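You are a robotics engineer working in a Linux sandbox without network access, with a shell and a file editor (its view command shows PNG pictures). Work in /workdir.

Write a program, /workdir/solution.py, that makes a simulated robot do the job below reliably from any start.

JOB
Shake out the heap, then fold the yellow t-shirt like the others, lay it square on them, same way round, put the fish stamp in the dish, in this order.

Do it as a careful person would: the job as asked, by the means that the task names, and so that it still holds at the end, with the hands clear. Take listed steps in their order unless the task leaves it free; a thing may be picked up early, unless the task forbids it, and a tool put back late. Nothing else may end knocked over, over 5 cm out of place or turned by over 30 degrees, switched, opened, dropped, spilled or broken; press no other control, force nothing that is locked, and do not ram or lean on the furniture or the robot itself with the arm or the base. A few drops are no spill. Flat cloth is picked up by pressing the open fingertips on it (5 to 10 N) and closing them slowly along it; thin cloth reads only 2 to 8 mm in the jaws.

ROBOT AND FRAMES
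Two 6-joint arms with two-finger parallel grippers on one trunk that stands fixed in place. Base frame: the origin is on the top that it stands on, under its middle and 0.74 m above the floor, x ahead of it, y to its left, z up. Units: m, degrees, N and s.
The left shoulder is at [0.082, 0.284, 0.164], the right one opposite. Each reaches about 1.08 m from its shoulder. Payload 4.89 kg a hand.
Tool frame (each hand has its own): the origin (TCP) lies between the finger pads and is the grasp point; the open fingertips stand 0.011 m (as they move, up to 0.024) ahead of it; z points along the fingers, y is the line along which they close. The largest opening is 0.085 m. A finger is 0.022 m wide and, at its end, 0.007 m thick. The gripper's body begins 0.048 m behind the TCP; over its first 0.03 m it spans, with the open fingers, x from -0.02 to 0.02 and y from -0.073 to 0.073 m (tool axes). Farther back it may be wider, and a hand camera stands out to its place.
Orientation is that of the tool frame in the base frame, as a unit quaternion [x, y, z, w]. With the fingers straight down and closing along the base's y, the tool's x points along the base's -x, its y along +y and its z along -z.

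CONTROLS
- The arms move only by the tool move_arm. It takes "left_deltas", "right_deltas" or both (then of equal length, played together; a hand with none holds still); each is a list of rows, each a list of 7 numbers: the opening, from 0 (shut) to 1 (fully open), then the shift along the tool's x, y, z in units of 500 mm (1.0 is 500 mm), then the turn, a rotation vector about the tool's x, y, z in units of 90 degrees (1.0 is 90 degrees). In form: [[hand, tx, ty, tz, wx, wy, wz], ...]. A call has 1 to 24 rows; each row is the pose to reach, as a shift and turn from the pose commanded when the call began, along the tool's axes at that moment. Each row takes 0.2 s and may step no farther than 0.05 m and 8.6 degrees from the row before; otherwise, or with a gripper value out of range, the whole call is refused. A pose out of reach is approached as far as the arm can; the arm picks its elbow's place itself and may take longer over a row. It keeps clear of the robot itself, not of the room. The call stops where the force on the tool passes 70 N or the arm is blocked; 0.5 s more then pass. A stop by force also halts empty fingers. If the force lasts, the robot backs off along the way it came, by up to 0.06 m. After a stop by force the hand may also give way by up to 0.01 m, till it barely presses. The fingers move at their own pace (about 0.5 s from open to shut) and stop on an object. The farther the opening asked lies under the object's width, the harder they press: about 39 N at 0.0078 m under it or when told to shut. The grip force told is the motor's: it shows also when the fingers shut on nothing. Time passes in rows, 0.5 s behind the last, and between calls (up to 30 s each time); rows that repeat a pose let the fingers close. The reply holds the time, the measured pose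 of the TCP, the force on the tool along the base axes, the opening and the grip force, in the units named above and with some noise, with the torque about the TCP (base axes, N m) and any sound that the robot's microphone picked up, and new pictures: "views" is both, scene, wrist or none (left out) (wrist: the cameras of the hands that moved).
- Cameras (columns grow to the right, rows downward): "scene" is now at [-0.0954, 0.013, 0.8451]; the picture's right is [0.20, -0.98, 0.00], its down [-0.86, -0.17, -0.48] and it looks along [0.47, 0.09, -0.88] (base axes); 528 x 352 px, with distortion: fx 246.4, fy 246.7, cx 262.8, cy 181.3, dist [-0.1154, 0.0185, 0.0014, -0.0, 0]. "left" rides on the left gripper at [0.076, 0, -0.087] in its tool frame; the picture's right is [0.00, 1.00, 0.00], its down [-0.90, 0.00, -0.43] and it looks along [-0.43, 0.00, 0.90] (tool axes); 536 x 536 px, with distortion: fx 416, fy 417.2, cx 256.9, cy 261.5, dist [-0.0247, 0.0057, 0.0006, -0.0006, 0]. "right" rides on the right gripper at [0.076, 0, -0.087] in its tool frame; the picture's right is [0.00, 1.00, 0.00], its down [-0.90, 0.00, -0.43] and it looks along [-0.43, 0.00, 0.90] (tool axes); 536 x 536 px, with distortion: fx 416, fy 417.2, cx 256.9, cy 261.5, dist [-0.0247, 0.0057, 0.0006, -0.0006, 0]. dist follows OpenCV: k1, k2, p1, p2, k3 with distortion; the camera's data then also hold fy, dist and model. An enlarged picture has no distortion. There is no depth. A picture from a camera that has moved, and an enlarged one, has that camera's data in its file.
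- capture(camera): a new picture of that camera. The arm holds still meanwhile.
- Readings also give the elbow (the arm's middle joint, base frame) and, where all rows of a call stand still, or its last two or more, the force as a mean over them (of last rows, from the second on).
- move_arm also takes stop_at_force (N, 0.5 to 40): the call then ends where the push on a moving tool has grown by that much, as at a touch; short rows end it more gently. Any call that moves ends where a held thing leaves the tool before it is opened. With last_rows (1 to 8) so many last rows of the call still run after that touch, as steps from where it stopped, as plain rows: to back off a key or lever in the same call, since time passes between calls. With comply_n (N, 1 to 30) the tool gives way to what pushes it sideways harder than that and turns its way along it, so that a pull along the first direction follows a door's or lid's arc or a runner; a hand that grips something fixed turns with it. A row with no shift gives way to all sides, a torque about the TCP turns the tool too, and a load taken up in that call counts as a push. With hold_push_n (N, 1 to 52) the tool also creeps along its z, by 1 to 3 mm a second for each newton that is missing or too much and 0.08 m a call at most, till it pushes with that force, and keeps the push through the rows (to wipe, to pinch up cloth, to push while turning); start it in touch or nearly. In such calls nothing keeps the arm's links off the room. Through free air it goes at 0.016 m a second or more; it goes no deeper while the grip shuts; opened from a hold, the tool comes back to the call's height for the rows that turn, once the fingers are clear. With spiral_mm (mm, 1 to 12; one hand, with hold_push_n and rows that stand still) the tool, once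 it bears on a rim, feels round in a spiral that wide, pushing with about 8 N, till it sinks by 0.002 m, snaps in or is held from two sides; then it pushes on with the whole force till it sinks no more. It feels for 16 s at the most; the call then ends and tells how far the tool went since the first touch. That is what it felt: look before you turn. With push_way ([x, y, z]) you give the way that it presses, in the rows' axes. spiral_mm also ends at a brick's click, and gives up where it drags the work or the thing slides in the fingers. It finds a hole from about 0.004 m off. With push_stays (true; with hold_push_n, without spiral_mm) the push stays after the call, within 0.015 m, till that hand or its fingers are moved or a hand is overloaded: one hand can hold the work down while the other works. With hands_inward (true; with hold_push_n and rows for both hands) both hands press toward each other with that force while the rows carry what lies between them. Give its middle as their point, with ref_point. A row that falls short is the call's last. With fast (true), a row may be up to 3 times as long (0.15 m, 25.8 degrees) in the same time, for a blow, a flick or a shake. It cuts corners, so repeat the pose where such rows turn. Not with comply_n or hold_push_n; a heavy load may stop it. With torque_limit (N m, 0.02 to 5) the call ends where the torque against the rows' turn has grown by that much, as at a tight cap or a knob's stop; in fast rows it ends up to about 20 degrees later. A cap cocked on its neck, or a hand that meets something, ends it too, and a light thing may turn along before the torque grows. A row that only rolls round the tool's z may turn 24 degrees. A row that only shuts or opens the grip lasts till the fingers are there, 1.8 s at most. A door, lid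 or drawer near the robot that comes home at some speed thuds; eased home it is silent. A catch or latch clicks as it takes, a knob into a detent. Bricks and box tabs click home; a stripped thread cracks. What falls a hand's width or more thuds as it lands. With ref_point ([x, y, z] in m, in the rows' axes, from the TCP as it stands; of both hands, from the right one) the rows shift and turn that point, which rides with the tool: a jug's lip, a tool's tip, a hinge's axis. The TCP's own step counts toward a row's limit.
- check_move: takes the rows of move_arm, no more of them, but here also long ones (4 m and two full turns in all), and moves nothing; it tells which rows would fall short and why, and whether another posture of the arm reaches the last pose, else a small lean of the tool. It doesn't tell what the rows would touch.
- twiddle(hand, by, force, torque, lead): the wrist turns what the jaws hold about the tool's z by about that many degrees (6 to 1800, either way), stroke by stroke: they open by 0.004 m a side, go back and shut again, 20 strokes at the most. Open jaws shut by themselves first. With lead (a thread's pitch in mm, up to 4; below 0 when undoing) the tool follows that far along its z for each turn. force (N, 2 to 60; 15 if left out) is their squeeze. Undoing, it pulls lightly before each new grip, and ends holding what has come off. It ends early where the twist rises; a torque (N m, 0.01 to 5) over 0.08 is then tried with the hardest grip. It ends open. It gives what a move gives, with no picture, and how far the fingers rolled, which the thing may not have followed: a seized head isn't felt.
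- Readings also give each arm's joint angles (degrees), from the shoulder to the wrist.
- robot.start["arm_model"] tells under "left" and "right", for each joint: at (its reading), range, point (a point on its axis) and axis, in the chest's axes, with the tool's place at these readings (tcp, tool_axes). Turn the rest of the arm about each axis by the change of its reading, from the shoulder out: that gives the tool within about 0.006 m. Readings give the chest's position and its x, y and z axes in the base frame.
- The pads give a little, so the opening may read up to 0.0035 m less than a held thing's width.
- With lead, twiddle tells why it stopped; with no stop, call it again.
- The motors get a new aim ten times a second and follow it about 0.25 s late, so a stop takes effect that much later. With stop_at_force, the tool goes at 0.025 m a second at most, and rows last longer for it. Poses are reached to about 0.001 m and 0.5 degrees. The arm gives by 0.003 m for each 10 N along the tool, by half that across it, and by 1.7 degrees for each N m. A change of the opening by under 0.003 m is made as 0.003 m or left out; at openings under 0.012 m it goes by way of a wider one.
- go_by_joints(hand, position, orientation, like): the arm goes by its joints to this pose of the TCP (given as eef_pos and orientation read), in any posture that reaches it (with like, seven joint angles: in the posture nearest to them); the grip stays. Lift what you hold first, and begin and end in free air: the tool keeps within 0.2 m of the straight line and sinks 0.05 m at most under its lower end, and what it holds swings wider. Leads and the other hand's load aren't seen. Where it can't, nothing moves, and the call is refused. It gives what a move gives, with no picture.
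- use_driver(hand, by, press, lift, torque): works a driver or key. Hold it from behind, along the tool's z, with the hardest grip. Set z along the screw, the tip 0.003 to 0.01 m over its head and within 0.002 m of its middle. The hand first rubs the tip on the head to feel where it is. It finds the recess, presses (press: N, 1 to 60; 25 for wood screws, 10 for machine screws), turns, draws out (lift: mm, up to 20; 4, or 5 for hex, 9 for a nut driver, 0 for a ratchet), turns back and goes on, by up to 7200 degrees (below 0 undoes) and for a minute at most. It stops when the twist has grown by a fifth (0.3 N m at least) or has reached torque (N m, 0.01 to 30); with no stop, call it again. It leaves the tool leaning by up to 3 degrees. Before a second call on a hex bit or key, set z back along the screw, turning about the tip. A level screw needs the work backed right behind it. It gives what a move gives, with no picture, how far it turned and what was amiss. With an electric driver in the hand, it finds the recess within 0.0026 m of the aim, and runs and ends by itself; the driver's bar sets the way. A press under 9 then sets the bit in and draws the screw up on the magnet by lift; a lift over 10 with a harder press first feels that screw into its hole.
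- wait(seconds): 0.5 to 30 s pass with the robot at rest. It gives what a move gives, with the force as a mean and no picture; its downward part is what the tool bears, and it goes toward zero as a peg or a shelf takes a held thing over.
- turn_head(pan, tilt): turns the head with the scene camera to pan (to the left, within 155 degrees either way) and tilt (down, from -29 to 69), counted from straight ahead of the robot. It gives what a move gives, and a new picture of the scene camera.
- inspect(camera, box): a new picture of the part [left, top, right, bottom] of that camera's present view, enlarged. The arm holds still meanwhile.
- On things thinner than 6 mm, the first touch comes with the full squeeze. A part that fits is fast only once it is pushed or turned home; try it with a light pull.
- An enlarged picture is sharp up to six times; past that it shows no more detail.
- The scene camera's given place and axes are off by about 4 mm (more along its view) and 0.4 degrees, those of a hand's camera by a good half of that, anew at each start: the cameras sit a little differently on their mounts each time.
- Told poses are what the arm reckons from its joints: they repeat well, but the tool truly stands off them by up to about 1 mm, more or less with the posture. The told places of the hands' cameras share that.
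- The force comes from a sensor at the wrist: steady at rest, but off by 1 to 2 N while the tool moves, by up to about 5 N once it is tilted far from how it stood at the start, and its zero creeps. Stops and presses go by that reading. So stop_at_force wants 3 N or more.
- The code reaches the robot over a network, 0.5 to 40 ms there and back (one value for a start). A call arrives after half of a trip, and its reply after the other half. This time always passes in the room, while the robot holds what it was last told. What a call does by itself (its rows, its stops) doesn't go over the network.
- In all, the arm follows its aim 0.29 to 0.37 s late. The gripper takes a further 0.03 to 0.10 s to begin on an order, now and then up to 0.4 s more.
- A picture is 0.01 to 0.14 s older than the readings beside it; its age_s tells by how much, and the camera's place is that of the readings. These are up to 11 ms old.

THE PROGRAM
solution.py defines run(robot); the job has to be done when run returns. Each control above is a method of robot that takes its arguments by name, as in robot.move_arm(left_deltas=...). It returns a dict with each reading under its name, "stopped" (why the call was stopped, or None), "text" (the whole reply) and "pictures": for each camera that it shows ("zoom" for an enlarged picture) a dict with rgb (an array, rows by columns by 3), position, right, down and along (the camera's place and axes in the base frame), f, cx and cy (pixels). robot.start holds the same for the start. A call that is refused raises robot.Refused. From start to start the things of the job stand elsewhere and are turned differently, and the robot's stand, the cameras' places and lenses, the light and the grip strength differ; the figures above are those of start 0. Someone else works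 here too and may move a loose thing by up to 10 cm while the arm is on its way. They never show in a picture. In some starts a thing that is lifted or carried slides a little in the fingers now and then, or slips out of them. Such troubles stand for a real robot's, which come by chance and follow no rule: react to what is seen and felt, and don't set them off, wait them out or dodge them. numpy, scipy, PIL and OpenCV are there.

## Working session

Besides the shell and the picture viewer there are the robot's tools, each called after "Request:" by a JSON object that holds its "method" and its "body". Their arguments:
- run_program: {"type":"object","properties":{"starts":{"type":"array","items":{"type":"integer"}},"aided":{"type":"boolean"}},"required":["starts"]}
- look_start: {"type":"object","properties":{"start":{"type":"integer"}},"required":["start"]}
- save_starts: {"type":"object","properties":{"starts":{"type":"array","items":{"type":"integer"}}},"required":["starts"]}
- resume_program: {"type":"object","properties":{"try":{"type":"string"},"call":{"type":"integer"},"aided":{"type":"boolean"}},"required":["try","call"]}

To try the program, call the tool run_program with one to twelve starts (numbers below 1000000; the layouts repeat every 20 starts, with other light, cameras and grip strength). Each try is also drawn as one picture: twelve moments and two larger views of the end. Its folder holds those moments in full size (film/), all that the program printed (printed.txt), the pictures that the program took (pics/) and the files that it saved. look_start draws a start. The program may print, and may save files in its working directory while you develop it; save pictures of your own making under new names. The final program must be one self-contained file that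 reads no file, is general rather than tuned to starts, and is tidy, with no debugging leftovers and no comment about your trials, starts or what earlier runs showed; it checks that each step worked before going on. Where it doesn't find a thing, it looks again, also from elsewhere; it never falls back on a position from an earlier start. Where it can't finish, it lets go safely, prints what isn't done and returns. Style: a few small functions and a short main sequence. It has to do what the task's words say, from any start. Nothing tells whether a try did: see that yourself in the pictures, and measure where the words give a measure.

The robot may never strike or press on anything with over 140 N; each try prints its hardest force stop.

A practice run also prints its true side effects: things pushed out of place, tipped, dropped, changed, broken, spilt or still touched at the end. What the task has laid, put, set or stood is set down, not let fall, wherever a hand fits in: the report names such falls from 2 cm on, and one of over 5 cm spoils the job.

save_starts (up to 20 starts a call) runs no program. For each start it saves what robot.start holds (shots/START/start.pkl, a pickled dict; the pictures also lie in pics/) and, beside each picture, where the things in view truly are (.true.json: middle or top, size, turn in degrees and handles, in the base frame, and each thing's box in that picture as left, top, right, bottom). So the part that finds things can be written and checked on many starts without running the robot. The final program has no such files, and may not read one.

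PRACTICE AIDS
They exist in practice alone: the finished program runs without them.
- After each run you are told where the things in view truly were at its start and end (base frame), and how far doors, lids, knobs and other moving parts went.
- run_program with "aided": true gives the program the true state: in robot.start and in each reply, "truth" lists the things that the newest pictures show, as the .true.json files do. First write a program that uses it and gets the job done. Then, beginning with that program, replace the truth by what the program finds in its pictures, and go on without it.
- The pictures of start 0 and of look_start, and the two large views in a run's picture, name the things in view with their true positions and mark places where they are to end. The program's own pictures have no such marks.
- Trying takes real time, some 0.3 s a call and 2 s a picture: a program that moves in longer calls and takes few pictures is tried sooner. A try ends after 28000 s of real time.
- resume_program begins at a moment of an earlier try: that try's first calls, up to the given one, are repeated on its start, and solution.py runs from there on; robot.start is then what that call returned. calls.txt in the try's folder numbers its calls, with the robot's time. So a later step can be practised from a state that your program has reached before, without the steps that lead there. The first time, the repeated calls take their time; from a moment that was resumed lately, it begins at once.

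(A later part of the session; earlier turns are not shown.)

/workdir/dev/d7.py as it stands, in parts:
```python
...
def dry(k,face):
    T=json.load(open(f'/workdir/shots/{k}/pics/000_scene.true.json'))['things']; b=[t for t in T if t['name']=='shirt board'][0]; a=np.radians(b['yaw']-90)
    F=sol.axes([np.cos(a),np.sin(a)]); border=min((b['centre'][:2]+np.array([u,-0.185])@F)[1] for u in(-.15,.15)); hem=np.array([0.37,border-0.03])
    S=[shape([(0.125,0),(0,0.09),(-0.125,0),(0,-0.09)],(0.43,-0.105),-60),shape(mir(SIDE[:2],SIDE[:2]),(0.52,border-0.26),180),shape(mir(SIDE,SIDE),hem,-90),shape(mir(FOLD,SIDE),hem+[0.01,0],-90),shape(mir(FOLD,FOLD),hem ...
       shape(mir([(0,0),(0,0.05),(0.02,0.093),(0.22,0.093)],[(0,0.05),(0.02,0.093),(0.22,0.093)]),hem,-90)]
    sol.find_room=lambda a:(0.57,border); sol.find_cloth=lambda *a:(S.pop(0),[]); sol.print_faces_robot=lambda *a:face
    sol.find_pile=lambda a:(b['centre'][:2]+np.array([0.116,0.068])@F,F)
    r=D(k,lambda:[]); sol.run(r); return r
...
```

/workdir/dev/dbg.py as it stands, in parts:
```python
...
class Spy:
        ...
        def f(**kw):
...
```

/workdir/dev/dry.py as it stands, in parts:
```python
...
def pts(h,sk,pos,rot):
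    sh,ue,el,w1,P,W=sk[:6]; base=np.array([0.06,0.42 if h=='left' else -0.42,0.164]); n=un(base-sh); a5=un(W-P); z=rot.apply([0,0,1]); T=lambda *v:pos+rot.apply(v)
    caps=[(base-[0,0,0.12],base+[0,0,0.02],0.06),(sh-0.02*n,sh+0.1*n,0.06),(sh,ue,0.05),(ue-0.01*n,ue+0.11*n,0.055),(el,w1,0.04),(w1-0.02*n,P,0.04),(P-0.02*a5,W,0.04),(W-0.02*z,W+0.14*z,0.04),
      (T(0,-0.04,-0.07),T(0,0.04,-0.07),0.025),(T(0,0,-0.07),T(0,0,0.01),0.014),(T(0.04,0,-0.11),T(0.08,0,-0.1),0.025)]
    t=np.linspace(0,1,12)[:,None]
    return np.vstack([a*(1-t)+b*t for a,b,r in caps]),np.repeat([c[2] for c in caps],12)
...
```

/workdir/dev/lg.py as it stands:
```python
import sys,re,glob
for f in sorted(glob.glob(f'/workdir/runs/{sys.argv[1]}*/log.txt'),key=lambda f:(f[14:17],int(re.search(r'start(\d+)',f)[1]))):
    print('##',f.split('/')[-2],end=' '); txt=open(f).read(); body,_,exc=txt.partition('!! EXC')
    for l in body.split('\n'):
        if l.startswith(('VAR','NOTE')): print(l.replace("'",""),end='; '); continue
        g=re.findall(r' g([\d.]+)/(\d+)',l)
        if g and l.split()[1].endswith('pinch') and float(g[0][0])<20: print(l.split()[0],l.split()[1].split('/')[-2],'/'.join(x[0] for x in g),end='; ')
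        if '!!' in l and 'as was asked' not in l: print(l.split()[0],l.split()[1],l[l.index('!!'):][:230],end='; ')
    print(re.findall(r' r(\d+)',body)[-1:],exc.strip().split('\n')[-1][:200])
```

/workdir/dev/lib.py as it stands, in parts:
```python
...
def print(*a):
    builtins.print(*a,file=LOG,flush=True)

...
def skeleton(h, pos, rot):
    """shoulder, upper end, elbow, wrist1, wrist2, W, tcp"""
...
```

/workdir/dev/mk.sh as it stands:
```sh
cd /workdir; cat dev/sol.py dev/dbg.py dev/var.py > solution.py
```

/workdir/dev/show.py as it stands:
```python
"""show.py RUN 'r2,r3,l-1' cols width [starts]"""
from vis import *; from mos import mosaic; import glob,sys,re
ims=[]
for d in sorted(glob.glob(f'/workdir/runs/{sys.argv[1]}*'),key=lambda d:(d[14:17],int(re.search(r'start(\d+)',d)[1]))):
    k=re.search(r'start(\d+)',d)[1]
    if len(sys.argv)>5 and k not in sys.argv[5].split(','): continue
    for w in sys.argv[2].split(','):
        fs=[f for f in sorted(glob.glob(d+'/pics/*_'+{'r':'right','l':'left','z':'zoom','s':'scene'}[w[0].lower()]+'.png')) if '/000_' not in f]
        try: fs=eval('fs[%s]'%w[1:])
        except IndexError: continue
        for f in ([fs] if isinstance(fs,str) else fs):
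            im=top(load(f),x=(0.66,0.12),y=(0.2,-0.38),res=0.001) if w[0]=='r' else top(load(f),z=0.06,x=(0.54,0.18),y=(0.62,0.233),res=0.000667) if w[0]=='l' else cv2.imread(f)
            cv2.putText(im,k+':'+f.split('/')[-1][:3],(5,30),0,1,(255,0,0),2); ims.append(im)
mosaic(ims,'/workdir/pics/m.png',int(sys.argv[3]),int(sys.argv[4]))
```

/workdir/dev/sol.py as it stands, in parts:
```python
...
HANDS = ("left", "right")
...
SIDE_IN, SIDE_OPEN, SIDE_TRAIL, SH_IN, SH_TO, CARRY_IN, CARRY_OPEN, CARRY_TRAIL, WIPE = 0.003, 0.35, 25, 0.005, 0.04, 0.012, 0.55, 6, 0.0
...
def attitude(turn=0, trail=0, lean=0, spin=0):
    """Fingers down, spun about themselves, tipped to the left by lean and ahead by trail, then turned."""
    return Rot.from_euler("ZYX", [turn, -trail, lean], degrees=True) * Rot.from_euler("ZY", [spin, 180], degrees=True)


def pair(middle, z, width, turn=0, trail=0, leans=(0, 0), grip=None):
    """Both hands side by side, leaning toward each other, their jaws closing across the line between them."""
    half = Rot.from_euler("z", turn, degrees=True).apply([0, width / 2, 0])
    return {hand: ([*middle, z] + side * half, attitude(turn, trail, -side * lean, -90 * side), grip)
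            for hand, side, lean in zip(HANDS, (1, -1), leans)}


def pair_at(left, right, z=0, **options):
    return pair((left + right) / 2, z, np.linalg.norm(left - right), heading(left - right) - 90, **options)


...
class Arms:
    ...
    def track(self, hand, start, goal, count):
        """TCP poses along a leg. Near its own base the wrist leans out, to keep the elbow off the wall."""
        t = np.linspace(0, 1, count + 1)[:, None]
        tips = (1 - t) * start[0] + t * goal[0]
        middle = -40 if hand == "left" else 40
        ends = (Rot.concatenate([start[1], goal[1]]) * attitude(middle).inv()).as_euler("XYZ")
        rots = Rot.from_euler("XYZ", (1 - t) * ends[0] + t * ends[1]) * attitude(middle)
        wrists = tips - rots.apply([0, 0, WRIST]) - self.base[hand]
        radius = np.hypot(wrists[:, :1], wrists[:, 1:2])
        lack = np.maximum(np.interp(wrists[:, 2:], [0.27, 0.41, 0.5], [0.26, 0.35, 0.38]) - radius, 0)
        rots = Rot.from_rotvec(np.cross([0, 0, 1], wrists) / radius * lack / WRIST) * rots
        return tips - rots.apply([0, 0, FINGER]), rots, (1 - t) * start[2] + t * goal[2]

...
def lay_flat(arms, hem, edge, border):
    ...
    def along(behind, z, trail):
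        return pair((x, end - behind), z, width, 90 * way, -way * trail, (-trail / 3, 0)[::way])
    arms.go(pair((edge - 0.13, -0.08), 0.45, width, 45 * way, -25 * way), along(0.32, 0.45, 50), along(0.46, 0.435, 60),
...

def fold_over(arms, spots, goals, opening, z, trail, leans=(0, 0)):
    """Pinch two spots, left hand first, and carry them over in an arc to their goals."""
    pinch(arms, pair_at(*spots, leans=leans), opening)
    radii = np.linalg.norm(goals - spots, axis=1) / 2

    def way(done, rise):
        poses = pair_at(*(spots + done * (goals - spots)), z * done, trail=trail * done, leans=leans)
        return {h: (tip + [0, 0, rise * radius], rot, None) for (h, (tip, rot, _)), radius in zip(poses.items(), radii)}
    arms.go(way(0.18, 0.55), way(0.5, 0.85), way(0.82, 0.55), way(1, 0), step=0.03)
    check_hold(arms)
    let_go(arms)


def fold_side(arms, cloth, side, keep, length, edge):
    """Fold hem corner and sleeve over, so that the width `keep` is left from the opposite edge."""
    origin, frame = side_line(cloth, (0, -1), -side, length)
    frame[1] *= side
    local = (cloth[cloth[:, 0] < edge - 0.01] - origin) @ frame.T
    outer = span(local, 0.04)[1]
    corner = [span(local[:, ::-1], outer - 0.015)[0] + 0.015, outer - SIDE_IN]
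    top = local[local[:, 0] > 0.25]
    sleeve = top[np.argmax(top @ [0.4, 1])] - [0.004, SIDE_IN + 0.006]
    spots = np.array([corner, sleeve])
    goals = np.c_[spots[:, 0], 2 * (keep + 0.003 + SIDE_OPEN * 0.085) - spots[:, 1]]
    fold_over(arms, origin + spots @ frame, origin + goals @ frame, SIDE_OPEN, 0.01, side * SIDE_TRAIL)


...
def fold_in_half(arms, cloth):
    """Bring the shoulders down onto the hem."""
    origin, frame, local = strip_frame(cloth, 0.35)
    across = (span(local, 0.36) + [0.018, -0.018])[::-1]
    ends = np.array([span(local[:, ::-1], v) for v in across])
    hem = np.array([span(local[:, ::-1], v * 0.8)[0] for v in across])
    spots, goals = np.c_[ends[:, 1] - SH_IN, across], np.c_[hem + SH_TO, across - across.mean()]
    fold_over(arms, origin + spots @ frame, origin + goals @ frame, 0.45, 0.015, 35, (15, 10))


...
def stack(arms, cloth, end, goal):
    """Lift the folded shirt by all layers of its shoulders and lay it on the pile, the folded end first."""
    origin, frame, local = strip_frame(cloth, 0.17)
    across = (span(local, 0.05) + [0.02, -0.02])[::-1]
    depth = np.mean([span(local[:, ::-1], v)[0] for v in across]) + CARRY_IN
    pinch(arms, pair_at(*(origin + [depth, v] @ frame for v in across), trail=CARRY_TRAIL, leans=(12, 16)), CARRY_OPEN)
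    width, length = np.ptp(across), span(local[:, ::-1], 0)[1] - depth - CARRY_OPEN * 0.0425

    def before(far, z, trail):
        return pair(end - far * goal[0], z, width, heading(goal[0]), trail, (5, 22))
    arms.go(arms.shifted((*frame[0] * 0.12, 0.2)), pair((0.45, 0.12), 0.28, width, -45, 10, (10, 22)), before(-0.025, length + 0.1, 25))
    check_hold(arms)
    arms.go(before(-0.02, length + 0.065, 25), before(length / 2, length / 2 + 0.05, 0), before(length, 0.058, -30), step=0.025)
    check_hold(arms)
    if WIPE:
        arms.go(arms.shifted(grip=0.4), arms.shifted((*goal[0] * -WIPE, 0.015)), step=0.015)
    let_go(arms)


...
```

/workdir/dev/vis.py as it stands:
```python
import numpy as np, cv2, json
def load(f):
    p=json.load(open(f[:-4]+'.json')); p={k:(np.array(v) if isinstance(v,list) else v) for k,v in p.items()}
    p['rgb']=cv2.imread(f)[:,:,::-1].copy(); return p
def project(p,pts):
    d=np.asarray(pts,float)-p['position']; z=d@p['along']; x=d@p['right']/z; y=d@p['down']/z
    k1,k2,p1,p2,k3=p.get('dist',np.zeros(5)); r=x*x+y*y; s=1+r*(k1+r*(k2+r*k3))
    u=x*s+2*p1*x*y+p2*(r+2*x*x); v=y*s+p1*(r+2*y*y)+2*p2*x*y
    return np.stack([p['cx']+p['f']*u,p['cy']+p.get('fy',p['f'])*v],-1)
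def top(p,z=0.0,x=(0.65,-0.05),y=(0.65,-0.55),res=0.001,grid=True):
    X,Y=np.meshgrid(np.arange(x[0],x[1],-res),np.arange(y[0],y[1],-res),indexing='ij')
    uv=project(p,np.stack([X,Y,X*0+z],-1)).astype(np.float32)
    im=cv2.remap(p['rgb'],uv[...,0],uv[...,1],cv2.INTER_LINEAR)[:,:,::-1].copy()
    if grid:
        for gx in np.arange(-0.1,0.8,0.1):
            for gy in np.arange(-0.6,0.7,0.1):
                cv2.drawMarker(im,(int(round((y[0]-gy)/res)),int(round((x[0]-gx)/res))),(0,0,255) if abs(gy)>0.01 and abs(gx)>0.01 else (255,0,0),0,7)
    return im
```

View /workdir/start0/pics/000_scene.png

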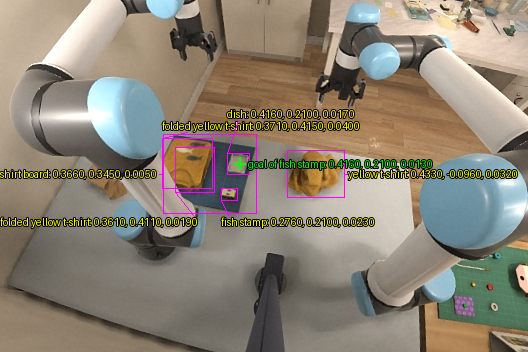

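```bash
cd /workdir && python3 dev/show.py 009 'r1,r2,r3,r4,r5,l-2,l-1' 7 280 0,1,3,4,5 && python3 dev/lg.py 009 | cut -c1-400; cat dev/lib.py | head -80
```

```text
## 009_start0 VAR 0 {HALF_HEM: 0.08, HEM_IN: 0.004, WIPE: 0.035}; 7 spread 4.9/2.9; 16 lay_flat 2.3/1.6; 25 find_cloth/survey !! None ['left hand out of reach, approached as far as the arm can: row 1 (row 1: joint 6 at its end (1 is at the shoulder); short by 0.004 m and 2.0 degrees)']; ['570'] <run_path>.Failed: a pose was out of reach
## 009_start1 VAR 1 {HALF_HEM: 0.062, HEM_IN: -0.003, WIPE: 0}; 7 spread 4.8/3.7; 16 lay_flat 2.3/2.1; 24 find_cloth/survey !! None ['left hand out of reach, approached as far as the arm can: row 2 (row 2: joint 6 at its end (1 is at the shoulder); short by 0.017 m and 7.0 degrees)']; ['547'] <run_path>.Failed: a pose was out of reach
## 009_start2 VAR 2 {HALF_HEM: 0.045, HEM_IN: 0.004, WIPE: 0.035}; 7 spread 3.5/4.5; 16 lay_flat 3.2/2.9; 27 tuck 4.0/5.6; 31 tuck 6.4/2.9; 40 stack 2.9/2.9; ['857'] 
## 009_start3 VAR 3 {HALF_HEM: 0.08, HEM_IN: -0.003, WIPE: 0.035}; 7 spread 3.0/4.1; 16 lay_flat 1.5/1.5; 21 lay_flat !! None ['left hand out of reach, approached as far as the arm can: row 16 (row 16: the arm would meet the other arm; short by 0.025 m and 2.0 degrees)']; ['481'] <run_path>.Failed: a pose was out of reach
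## 009_start4 VAR 4 {HALF_HEM: 0.062, HEM_IN: -0.003, WIPE: 0.035}; 7 spread 5.1/2.6; 16 lay_flat 1.9/1.6; 25 find_cloth/survey !! None ['left hand out of reach, approached as far as the arm can: row 1 (row 1: joint 6 at its end (1 is at the shoulder); short by 0.005 m and 2.0 degrees)']; ['589'] <run_path>.Failed: a pose was out of reach
## 009_start5 VAR 5 {HALF_HEM: 0.045, HEM_IN: -0.008, WIPE: 0}; 7 spread 3.2/2.4; 16 lay_flat 2.4/1.5; 24 find_cloth/survey !! None ['left hand out of reach, approached as far as the arm can: row 2 (row 2: joint 6 at its end (1 is at the shoulder); short by 0.017 m and 7.0 degrees)']; ['563'] <run_path>.Failed: a pose was out of reach
## 009_start6 VAR 6 {HALF_HEM: 0.08, HEM_IN: 0.004, WIPE: 0.035}; 7 spread 2.8/4.1; 16 lay_flat 2.8/2.8; 21 lay_flat !! None ['left hand out of reach, approached as far as the arm can: row 17 (row 17: the arm would meet the other arm; short by 0.026 m and 2.0 degrees)']; ['564'] <run_path>.Failed: a pose was out of reach
## 009_start7 VAR 7 {HALF_HEM: 0.062, HEM_IN: -0.003, WIPE: 0.035}; 7 spread 3.2/4.5; 16 lay_flat 1.9/1.6; 27 tuck 3.5/3.2; 31 tuck 4.0/3.2; 40 stack 4.0/2.4; ['818'] 
## 009_start8 VAR 8 {HALF_HEM: 0.045, HEM_IN: 0.008, WIPE: 0.035}; 7 spread 4.9/3.2; 16 lay_flat 2.9/2.9; 25 find_cloth/survey !! None ['left hand out of reach, approached as far as the arm can: row 1 (row 1: joint 6 at its end (1 is at the shoulder); short by 0.008 m and 4.0 degrees)']; ['569'] <run_path>.Failed: a pose was out of reach
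## 009_start9 VAR 9 {HALF_HEM: 0.08, HEM_IN: -0.003, WIPE: 0.035}; 7 spread 3.1/4.1; 16 lay_flat 1.7/1.7; 27 tuck 3.1/5.5; 31 tuck 3.1/3.1; 40 stack 7.7/1.9; ['883'] 
## 009_start10 VAR 10 {HALF_HEM: 0.062, HEM_IN: 0.001, WIPE: 0}; 7 spread 6.1/3.6; 16 lay_flat 2.5/2.2; 24 find_cloth/survey !! None ['left hand out of reach, approached as far as the arm can: row 2 (row 2: joint 6 at its end (1 is at the shoulder); short by 0.015 m and 6.0 degrees)']; ['604'] <run_path>.Failed: a pose was out of reach
## 009_start11 VAR 11 {HALF_HEM: 0.045, HEM_IN: 0.001, WIPE: 0.035}; 7 spread 4.1/3.3; 16 lay_flat 2.2/2.2; 25 find_cloth/survey !! None ['left hand out of reach, approached as far as the arm can: row 2 (row 2: joint 6 at its end (1 is at the shoulder); short by 0.019 m and 8.0 degrees)']; ['564'] <run_path>.Failed: a pose was out of reach
import numpy as np, cv2, pickle, json
from scipy.spatial.transform import Rotation as Rot, Slerp

HANDS = ("left", "right")
DOWN = Rot.from_quat([0, 1, 0, 0])

def down(yaw=0.0, lean=0.0, lean_to=0.0):
    """Fingers down, turned by yaw; the fingertips lean by `lean` toward heading `lean_to`."""
    a = np.radians(lean_to)
    axis = np.array([np.sin(a), -np.cos(a), 0.0])
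    return Rot.from_rotvec(np.radians(lean) * axis) * Rot.from_euler("z", yaw, degrees=True) * DOWN

class Bot:
    def __init__(self, robot):
        self.r = robot
        self.last = robot.start
        self.pos = {h: np.array(self.last[h + "_eef_pos"], float) for h in HANDS}
        self.rot = {h: Rot.from_quat(self.last[h + "_orientation"]) for h in HANDS}
        self.grip = {h: (0.0 if self.last[h + "_grasp_force"] > 5 else min(1.0, self.last[h + "_finger_gap"] / 0.085)) for h in HANDS}
    def sync(self, hands=HANDS):
        for h in hands:
            self.pos[h] = np.array(self.last[h + "_eef_pos"], float)
            self.rot[h] = Rot.from_quat(self.last[h + "_orientation"])
    def rows(self, h, path):
        inv = self.rot[h].inv()
        return [[float(np.clip(g,0,1)), *map(float, inv.apply(p - self.pos[h]) / 0.5), *map(float, (inv * r).as_rotvec(degrees=True) / 90)] for p, r, g in path]
    def play(self, paths, **kw):
        n = len(next(iter(paths.values())))
        for i in range(0, n, 24):
            part = {h: p[i:i + 24] for h, p in paths.items()}
            self.last = self.r.move_arm(**{h + "_deltas": self.rows(h, p) for h, p in part.items()}, **kw)
            for h, p in part.items():
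                self.pos[h], self.rot[h], self.grip[h] = np.array(p[-1][0], float), p[-1][1], p[-1][2]
            if self.last["stopped"] or "hold_push_n" in kw:
                self.sync(paths)
                if self.last["stopped"]:
                    print("stopped:", self.last["stopped"])
                    break
            e = max(np.linalg.norm(self.pos[h] - self.last[h + "_eef_pos"]) for h in part)
            if e > 0.012:
                print("SHORT", round(e,3), {h:(self.pos[h].round(3).tolist(), self.last[h + "_eef_pos"]) for h in part}, [l for l in self.last["text"].split("\n") if not l.startswith(("left_","right_","chest","head","clock")) and "joints allow" not in l]); self.sync(part)
                break
        return self.last
    def line(self, ways, step=0.045, turn=8.0):
        """ways: list of {hand: (pos, rot, grip)}"""
        hands = {h for w in ways for h in w if h in HANDS}
        cur = {h: (self.pos[h], self.rot[h], self.grip[h]) for h in hands}
        paths = {h: [] for h in hands}
        for w in ways:
            goal = {h: tuple(c if v is None else v for c, v in zip(cur[h], w.get(h, (None,) * 3))) for h in hands}
            st = w.get("step", step)
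            n = max([w.get("n", 1)] + [int(np.ceil(max(np.linalg.norm(np.array(goal[h][0]) - cur[h][0]) / st, np.degrees((cur[h][1].inv() * goal[h][1]).magnitude()) / turn))) for h in hands])
            for h in hands:
                (p0, r0, g0), (p1, r1, g1) = cur[h], goal[h]
                p1 = np.array(p1, float)
                rv = (r0.inv() * r1).as_rotvec()
                paths[h] += [(p0 + (p1 - p0) * k / n, r0 * Rot.from_rotvec(rv * k / n), g0 + (g1 - g0) * k / n) for k in range(1, n + 1)]
                cur[h] = (p1, r1, g1)
        return paths
    def go(self, *ways, step=0.045, turn=8.0, **kw):
        return self.play(self.line(ways, step, turn), **kw)
    def move(self, h, pos=None, rot=None, grip=None, n=1, **kw):
        return self.go({h: (pos, rot, grip), "n": n}, **kw)
    def snap(self, cam):
        self.last = {**self.last, **self.r.capture(camera=cam)}
        return self.last["pictures"][cam]
    def zoom(self, cam, box):
        self.last = {**self.last, **self.r.inspect(camera=cam, box=[int(b) for b in box])}
        return self.last["pictures"]["zoom"]
    def say(self, tag=""):
        l = self.last
        print(tag, "t", l["clock"], *[f"| {h[0]} {l[h+'_eef_pos']} F{l[h+'_force']} gap {l[h+'_finger_gap']} {l[h+'_grasp_force']}" for h in HANDS])
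    def truth(self):
        for t in self.last.get("truth", {}).get("things", []) if isinstance(self.last.get("truth"), dict) else self.last.get("truth", []):
            if t["name"] == "yellow t-shirt":
                return t

import time
T0=time.time()
def rep(b,tag):
```

View /workdir/pics/m.png

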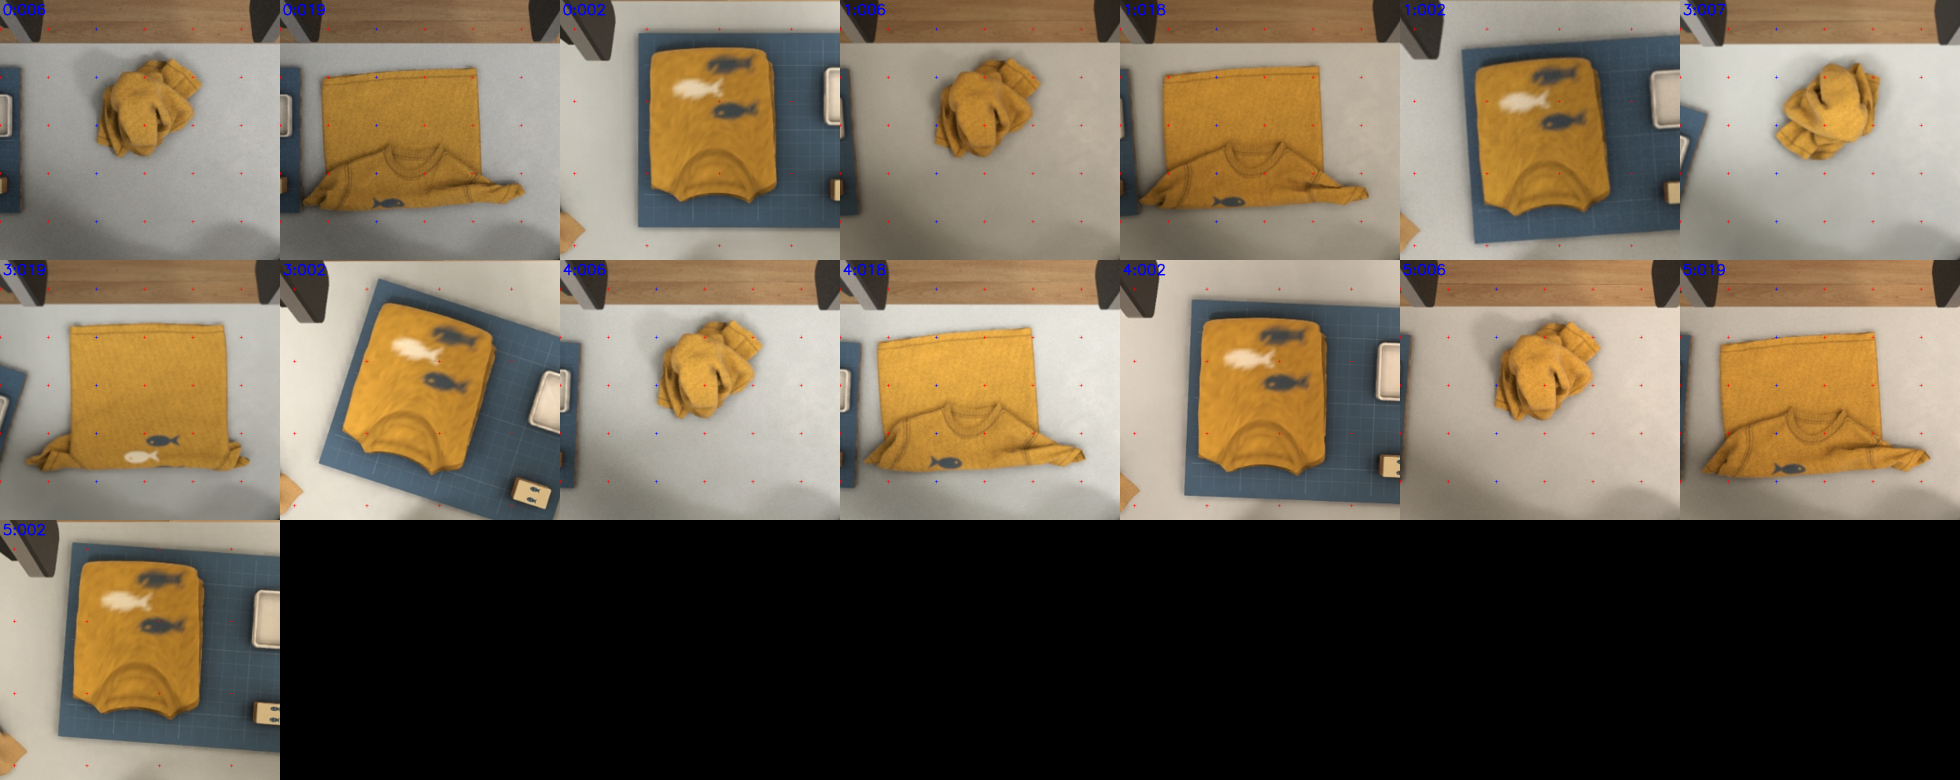

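```bash
cd /workdir && python3 dev/show.py 009 'r2,r3,r4,r5,l-1' 5 400 2,7,9; sed -n 80,200p dev/lib.py
```

```text
def rep(b,tag):
    b.say(tag); t=b.truth()
    print("   real", round(time.time()-T0), t and (t["own_corners"], t["neck"], t["lies_open"]))

KEYS=np.array([[0.5925, 0.368, 0.356], [0.5849, 0.3002, 0.3402], [0.539, 0.1542, 0.3299], [0.5659, 0.2053, 0.2687], [0.63, 0.4463, 0.2833], [0.5842, 0.4032, 0.3228], [0.5423, 0.1434, 0.3475], [0.6403, 0.1749, 0.2736], [0.6218, 0.3712, 0.2891], [0.529, 0.1879, 0.2899], [0.5383, 0.2965, 0.2851], [0.4969, 0.2593, 0.3627], [0.6328, 0.3057, 0.3308], [0.6107, 0.3185, 0.3215], [0.4802, 0.2905, 0.3116], [0.5863, 0.3525, 0.3269], [0.5221, 0.2037, 0.372], [0.5274, 0.1904, 0.3638], [0.6138, 0.2161, 0.3083], [0.6173, 0.3657, 0.3213]])
def variant(robot):
    return int(np.argmin(np.linalg.norm(KEYS-robot.start["left_eef_pos"],axis=1)))
import builtins
LOG=open("log.txt","w")
def print(*a):
    builtins.print(*a,file=LOG,flush=True)

def tip(g):
    return 0.024-0.057+np.sqrt(0.057**2-(g*0.0425-0.0065)**2)
def pinch(b, spots, g0=0.5, press=0.0, steps=(), z0=0.0, **kw):
    at=lambda z,g,**k: {**{h:([p[0],p[1],z0+z],r,g) for h,(p,r) in spots.items()},**k}
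    ways=[at(0.12,g0), at(tip(g0)+0.015,g0), at(tip(g0)-press,g0,n=2), at(tip(g0)-press,g0)]
    ways+=[at(tip(g)-press,g) for g in steps]+[at(tip(0)-press,0),at(tip(0)-press,0,n=2)]
    b.go(*ways, **kw)
def pair(x,y,z,w,turn=0,trail=0,g=None,lean=(0,0),**k):
    """trail>0: fingers point toward +x (before turn)"""
    R=Rot.from_euler("z",turn,degrees=True); out={}
    for h,s,l in zip(HANDS,(1,-1),lean):
        out[h]=(np.array([x,y,z])+R.apply([0,s*w/2,0]), R*Rot.from_euler("y",-trail,degrees=True)*down(-90*s,l,-90*s), g)
    return {**out,**k}
def project(p,pts):
    d=np.asarray(pts,float)-p['position']; z=d@p['along']; x=d@p['right']/z; y=d@p['down']/z
    k1,k2,p1,p2,k3=p.get('dist',np.zeros(5)); r=x*x+y*y; s=1+r*(k1+r*(k2+r*k3))
    u=x*s+2*p1*x*y+p2*(r+2*x*x); v=y*s+p1*(r+2*y*y)+2*p2*x*y
    return np.stack([p['cx']+p['f']*u,p['cy']+p.get('fy',p['f'])*v],-1)
def scene_zoom(b,pts):
    uv=project(b.head,pts); lo=np.maximum(uv.min(0),0); hi=np.minimum(uv.max(0),[528,352])
    return b.zoom("scene",[*lo,*hi])
TABLE=[[x,y,0] for x in (0.08,0.6) for y in (-0.38,0.2)]
def release(b,g=0.3,up=0.08):
    hs=[h for h in HANDS if b.grip[h]<0.1]
    b.go({h:(None,None,g) for h in hs},{h:(None,None,g) for h in hs},{h:(b.pos[h]-0.03*b.rot[h].apply([0,0,1]),None,None) for h in hs},{h:(b.pos[h]+[0,0,up]-0.03*b.rot[h].apply([0,0,1]),None,None) for h in hs},pair(0.47,-0.08,0.28,0.4,g=0.5))
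def skeleton(h, pos, rot):
    """shoulder, upper end, elbow, wrist1, wrist2, W, tcp"""
    s = 1 if h == "left" else -1
    base = np.array([0.06, 0.42 * s, 0.164]); z = rot.apply([0, 0, 1]); W = pos - 0.242 * z
    d = W - base; r = np.hypot(d[0], d[1])
    a = np.arctan2(d[1], d[0]) + s * np.arcsin(min(1, 0.134 / r))
    out = np.array([np.cos(a), np.sin(a), 0]); n = np.array([-out[1], out[0], 0])
    a5 = np.cross(z, n); sing = np.linalg.norm(a5); a5 /= sing
    P = W - 0.1 * a5; u, v = (P - base) @ out, (P - base)[2]; D = np.hypot(u, v)
    e = np.arctan2(v, u) + np.arccos(np.clip((0.425**2 + D * D - 0.392**2) / (2 * 0.425 * D), -1, 1))
    up = 0.425 * (np.cos(e) * out + [0, 0, np.sin(e)]); sh = base - s * 0.138 * n
    return np.array([sh, sh + up, base + up - s * 0.007 * n, P + s * 0.127 * n, P, W, pos-0.05*z, pos + rot.apply([0.08, 0, -0.1])]), D, sing
```

View /workdir/pics/m.png

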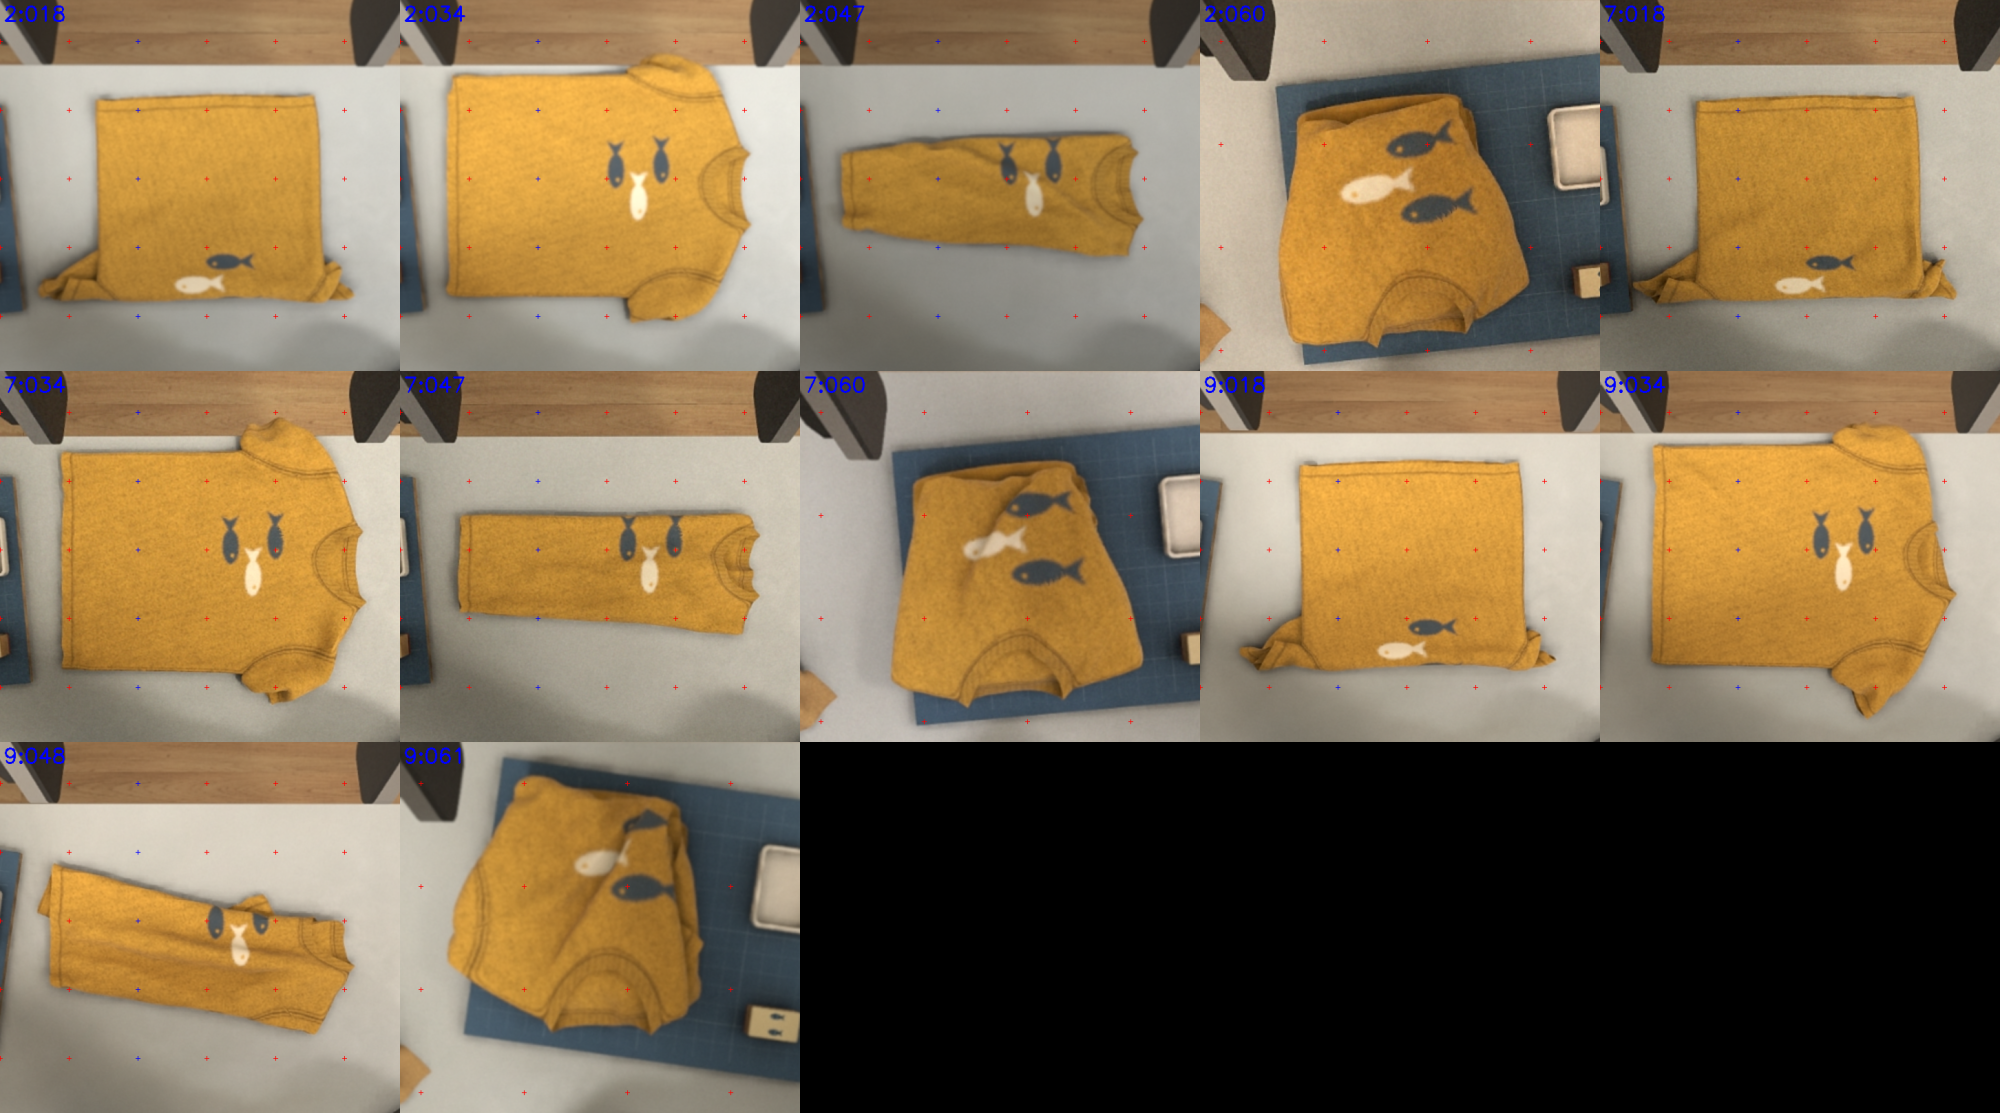

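```bash
cd /workdir && python3 - <<'E'
import re
s=open('dev/sol.py').read()
s=s.replace('''def pair(middle, z, width, turn=0, trail=0, leans=(0, 0), grip=None):''','''def pair(middle, z, width, turn=0, trail=0, leans=(0, 0), spins=(-90, 90), grip=None):''')
s=s.replace('''attitude(turn, trail, -side * lean, -90 * side), grip)
            for hand, side, lean in zip(HANDS, (1, -1), leans)}''','''attitude(turn, trail, -side * lean, spin), grip)
            for hand, side, lean, spin in zip(HANDS, (1, -1), leans, spins)}''')
s=s.replace('def fold_over(arms, spots, goals, opening, z, trail, leans=(0, 0)):','def fold_over(arms, spots, goals, opening, z, trail, **stance):')
s=s.replace('pair_at(*spots, leans=leans)','pair_at(*spots, **stance)').replace('trail=trail * done, leans=leans)','trail=trail * done, **stance)')
s=s.replace('SIDE_OPEN, 0.01, side * SIDE_TRAIL)','SIDE_OPEN, 0.01, side * SIDE_TRAIL, leans=(5, 7 * side - 7))')
s=s.replace('0.45, 0.015, 35, (15, 10))','0.45, 0.015, 35, leans=(22, 8), spins=(90, 90))')
s=s.replace('trail=CARRY_TRAIL, leans=(12, 16))','trail=CARRY_TRAIL, leans=(15, 15), spins=(90, 90))')
s=s.replace('trail, (5, 22))','trail, (8, 22), (90, 90))').replace('-45, 10, (10, 22))','-45, 10, (10, 22), (90, 90))')
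s=s.replace('[0.26, 0.35, 0.38]','[0.275, 0.365, 0.39]')
s=s.replace('(-trail / 3, 0)[::way])','(-trail / 3, trail / 6)[::way])')
open('dev/sol.py','w').write(s)
E
for a in "0 0" "8 1" "8 0" "3 0" "2 1"; do echo "== $a"; python3 dev/d7.py $a | awk 'NF>4'; done
```

```text
== 0 0
11 lay_flat 261 t32 arms 0.020@15
13 let_go 143 t36 wall 0.028@3
14 pinch 138 t41 wall 0.034@0
17 pinch 138 t49 wall 0.014@5
20 pinch 138 t58 arms 0.019@12
21 fold_over 285 t63 wall 0.033@5
== 8 1
12 lay_flat 261 t35 j6 0.015@8
13 let_go 143 t37 j6 0.018@3
14 pinch 138 t41 j6 0.034@0
17 pinch 138 t49 wall 0.014@5
20 pinch 138 t59 arms 0.024@12
21 fold_over 285 t63 wall 0.034@5 mast 0.032@19
22 let_go 143 t65 mast 0.031@1
== 8 0
11 lay_flat 261 t32 arms 0.021@16
13 let_go 143 t36 wall 0.026@3
14 pinch 138 t41 wall 0.032@0
17 pinch 138 t49 wall 0.014@5
20 pinch 138 t58 arms 0.024@12
21 fold_over 285 t63 wall 0.034@5 mast 0.032@19
22 let_go 143 t65 mast 0.031@1
== 3 0
11 lay_flat 261 t32 arms 0.019@15
13 let_go 143 t36 wall 0.031@3
17 pinch 138 t49 wall 0.011@7
18 fold_over 285 t52 wall 0.034@2
20 pinch 138 t59 reach 0.024@14 arms 0.012@12
21 fold_over 285 t63 wall 0.032@6
== 2 1
12 lay_flat 261 t35 j6 0.018@8
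13 let_go 143 t37 j6 0.020@3
17 pinch 138 t49 wall 0.014@5
20 pinch 138 t59 arms 0.021@12
21 fold_over 285 t64 wall 0.033@5
```

```bash
cd /workdir && cat > dev/d8.py <<'E'
"""d8.py layout face call row [call row ...]: draw the skeleton"""
import sys; sys.path.insert(0,'/workdir/dev')
from d7 import *; import io,contextlib
with contextlib.redirect_stdout(io.StringIO()): r=dry(int(sys.argv[1]),int(sys.argv[2]))
N='base shoulder upper elbow fore w1 w2 w3 body fingers cam'.split(); ims=[]
for c,i in zip(map(int,sys.argv[3::2]),map(int,sys.argv[4::2])):
    pose=[p for n,p in r.rec if n==c][i]; P={h:pts(h,skeleton(h,*pose[h])[0],*pose[h]) for h in pose}; a,b=P['left'],P['right']
    D_=np.linalg.norm(a[0][:,None]-b[0][None],axis=2)-a[1][:,None]-b[1][None]; u,v=np.unravel_index(D_.argmin(),D_.shape)
    print(c,i,N[u//12],N[v//12],D_.min().round(3),a[0][u].round(2),b[0][v].round(2),[pose[h][0].round(3) for h in pose])
    row=[]
    for f in(lambda p:(0.7-p[1],0.85-p[0]),lambda p:(0.7-p[1],1-p[2])):
        im=np.full((440,560,3),255,np.uint8)
        for h,col in(('left',(200,0,0)),('right',(0,0,200))):
            for p,q in zip(*P[h]): cv2.circle(im,tuple(int(x*400) for x in f(p)),int(q*400),col,1)
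        row.append(im)
    ims.append(np.vstack(row))
cv2.imwrite('/workdir/pics/m.png',np.hstack(ims))
E
python3 dev/d8.py 0 0 11 15 20 12 21 19
```

```text
11 15 cam elbow 0.02 [ 0.19 -0.16  0.52] [ 0.13 -0.23  0.57] [array([ 0.233, -0.261,  0.456]), array([ 0.518, -0.261,  0.456])]
20 12 cam w3 0.019 [ 0.4  -0.21  0.25] [ 0.32 -0.24  0.27] [array([ 0.434, -0.23 ,  0.126]), array([ 0.306, -0.266,  0.125])]
21 19 upper w2 0.07 [0.1  0.28 0.31] [0.23 0.18 0.27] [array([0.453, 0.103, 0.033]), array([0.291, 0.104, 0.034])]
```

View /workdir/pics/m.png

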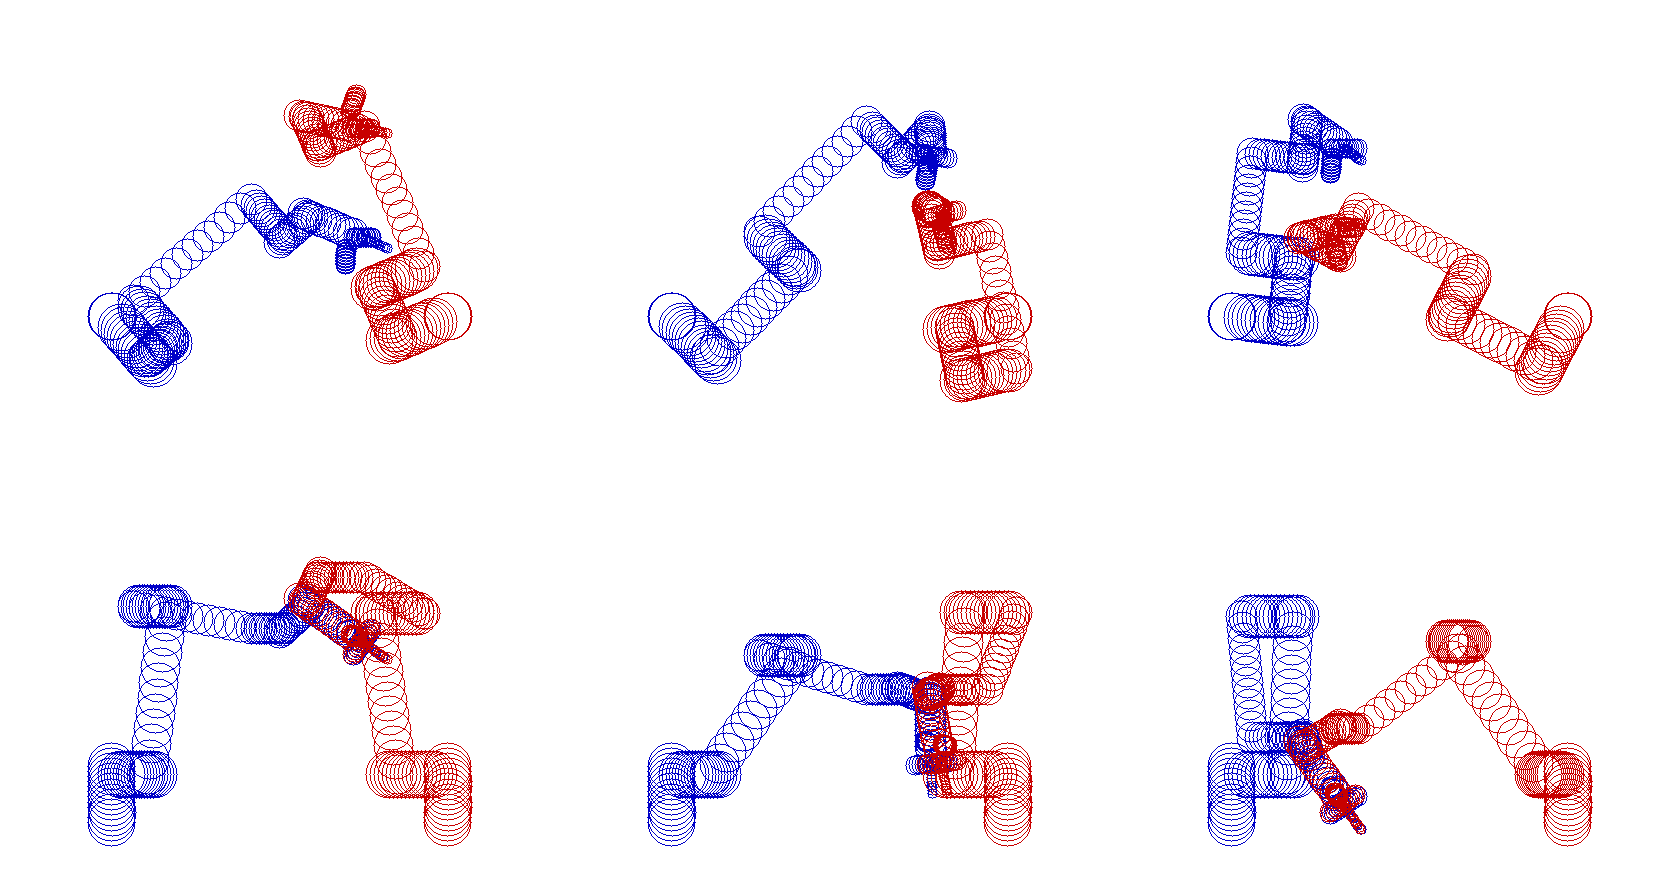

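```bash
cd /workdir && cp dev/sol.py /tmp/base.py && try(){ cp /tmp/base.py dev/sol.py; python3 - "$@" <<'E'
import sys
s=open('/workdir/dev/sol.py').read()
for a,b in zip(sys.argv[1::2],sys.argv[2::2]):
    assert a in s,a
    s=s.replace(a,b)
open('/workdir/dev/sol.py','w').write(s)
E
echo "#### $@"; for a in "8 0" "3 0" "3 1"; do echo -n "== $a: "; python3 dev/d7.py $a | awk 'NF>4' | cut -d' ' -f1,5- | tr '\n' ';'; echo; done; }
try '(-trail / 3, trail / 6)' '(-trail / 3, -trail / 6)' 'leans=(22, 8)' 'leans=(30, 8)'
try '(-trail / 3, trail / 6)' '(-trail / 2, 0)' 'leans=(22, 8)' 'leans=(26, 0)' 'way(0.1, opening)' 'way(0.06, opening)'
try '(-trail / 3, trail / 6)' '(-trail / 6, -trail / 6)' '7 * side - 7' '10 * side - 10'
try '(-trail / 3, trail / 6)' '(-trail / 3, -trail / 3)' ; cp /tmp/base.py dev/sol.py
```

```text
#### (-trail / 3, trail / 6) (-trail / 3, -trail / 6) leans=(22, 8) leans=(30, 8)
== 8 0: 11 arms -0.009@18;13 wall 0.026@3;14 wall 0.032@0;17 wall 0.014@5;20 reach 0.030@14;21 wall 0.034@5 mast 0.032@19;22 arms 0.025@3 mast 0.031@1;
== 3 0: 11 arms -0.022@18 j6 0.030@18;12 arms 0.032@0;13 wall 0.031@3;17 wall 0.011@7;18 wall 0.034@2;20 reach 0.002@14 arms 0.028@12;21 wall 0.032@6 reach 0.034@0;
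== 3 1: 12 j6 0.027@11;13 j6 0.026@3;17 wall 0.011@7;18 wall 0.034@2;20 reach 0.002@14 arms 0.028@12;21 wall 0.032@6 reach 0.034@0;
#### (-trail / 3, trail / 6) (-trail / 2, 0) leans=(22, 8) leans=(26, 0) way(0.1, opening) way(0.06, opening)
== 8 0: 11 arms 0.010@17;13 wall 0.027@3;14 wall 0.033@0;17 wall 0.029@4;22 mast 0.033@1;
== 3 0: 11 arms -0.000@17;13 wall 0.033@3;17 wall 0.011@5;18 wall 0.034@2;20 reach 0.023@13 arms 0.032@12;
== 3 1: 12 arms 0.023@4 j6 0.027@12;13 j6 0.026@3;17 wall 0.011@5;18 wall 0.034@2;20 reach 0.023@13 arms 0.032@12;
#### (-trail / 3, trail / 6) (-trail / 6, -trail / 6) 7 * side - 7 10 * side - 10
== 8 0: 11 arms 0.028@18;13 wall 0.026@3;14 wall 0.031@0;17 wall 0.025@5;20 arms 0.026@12;21 wall 0.034@5 mast 0.032@19;22 mast 0.031@1;
== 3 0: 11 arms 0.017@18 j6 0.030@18;13 wall 0.030@3;17 wall 0.011@6;20 reach 0.024@14 arms 0.013@12;21 wall 0.032@6;
== 3 1: 12 j6 0.027@10;13 j6 0.026@3;17 wall 0.011@6;20 reach 0.024@14 arms 0.013@12;21 wall 0.032@6;
#### (-trail / 3, trail / 6) (-trail / 3, -trail / 3)
== 8 0: 11 arms -0.053@19 j6 0.014@19;12 arms 0.003@0;13 wall 0.026@3;14 wall 0.032@0;17 wall 0.014@5;20 arms 0.024@12;21 wall 0.034@5 mast 0.032@19;22 mast 0.031@1;
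== 3 0: 11 arms -0.068@19 j6 -0.003@19;12 arms -0.005@0;13 wall 0.031@3;17 wall 0.011@7;18 wall 0.034@2;20 reach 0.024@14 arms 0.012@12;21 wall 0.032@6;
== 3 1: 11 arms 0.005@19;12 arms 0.028@0 j6 0.028@11;13 j6 0.027@3;17 wall 0.011@7;18 wall 0.034@2;20 reach 0.024@14 arms 0.012@12;21 wall 0.032@6;
```

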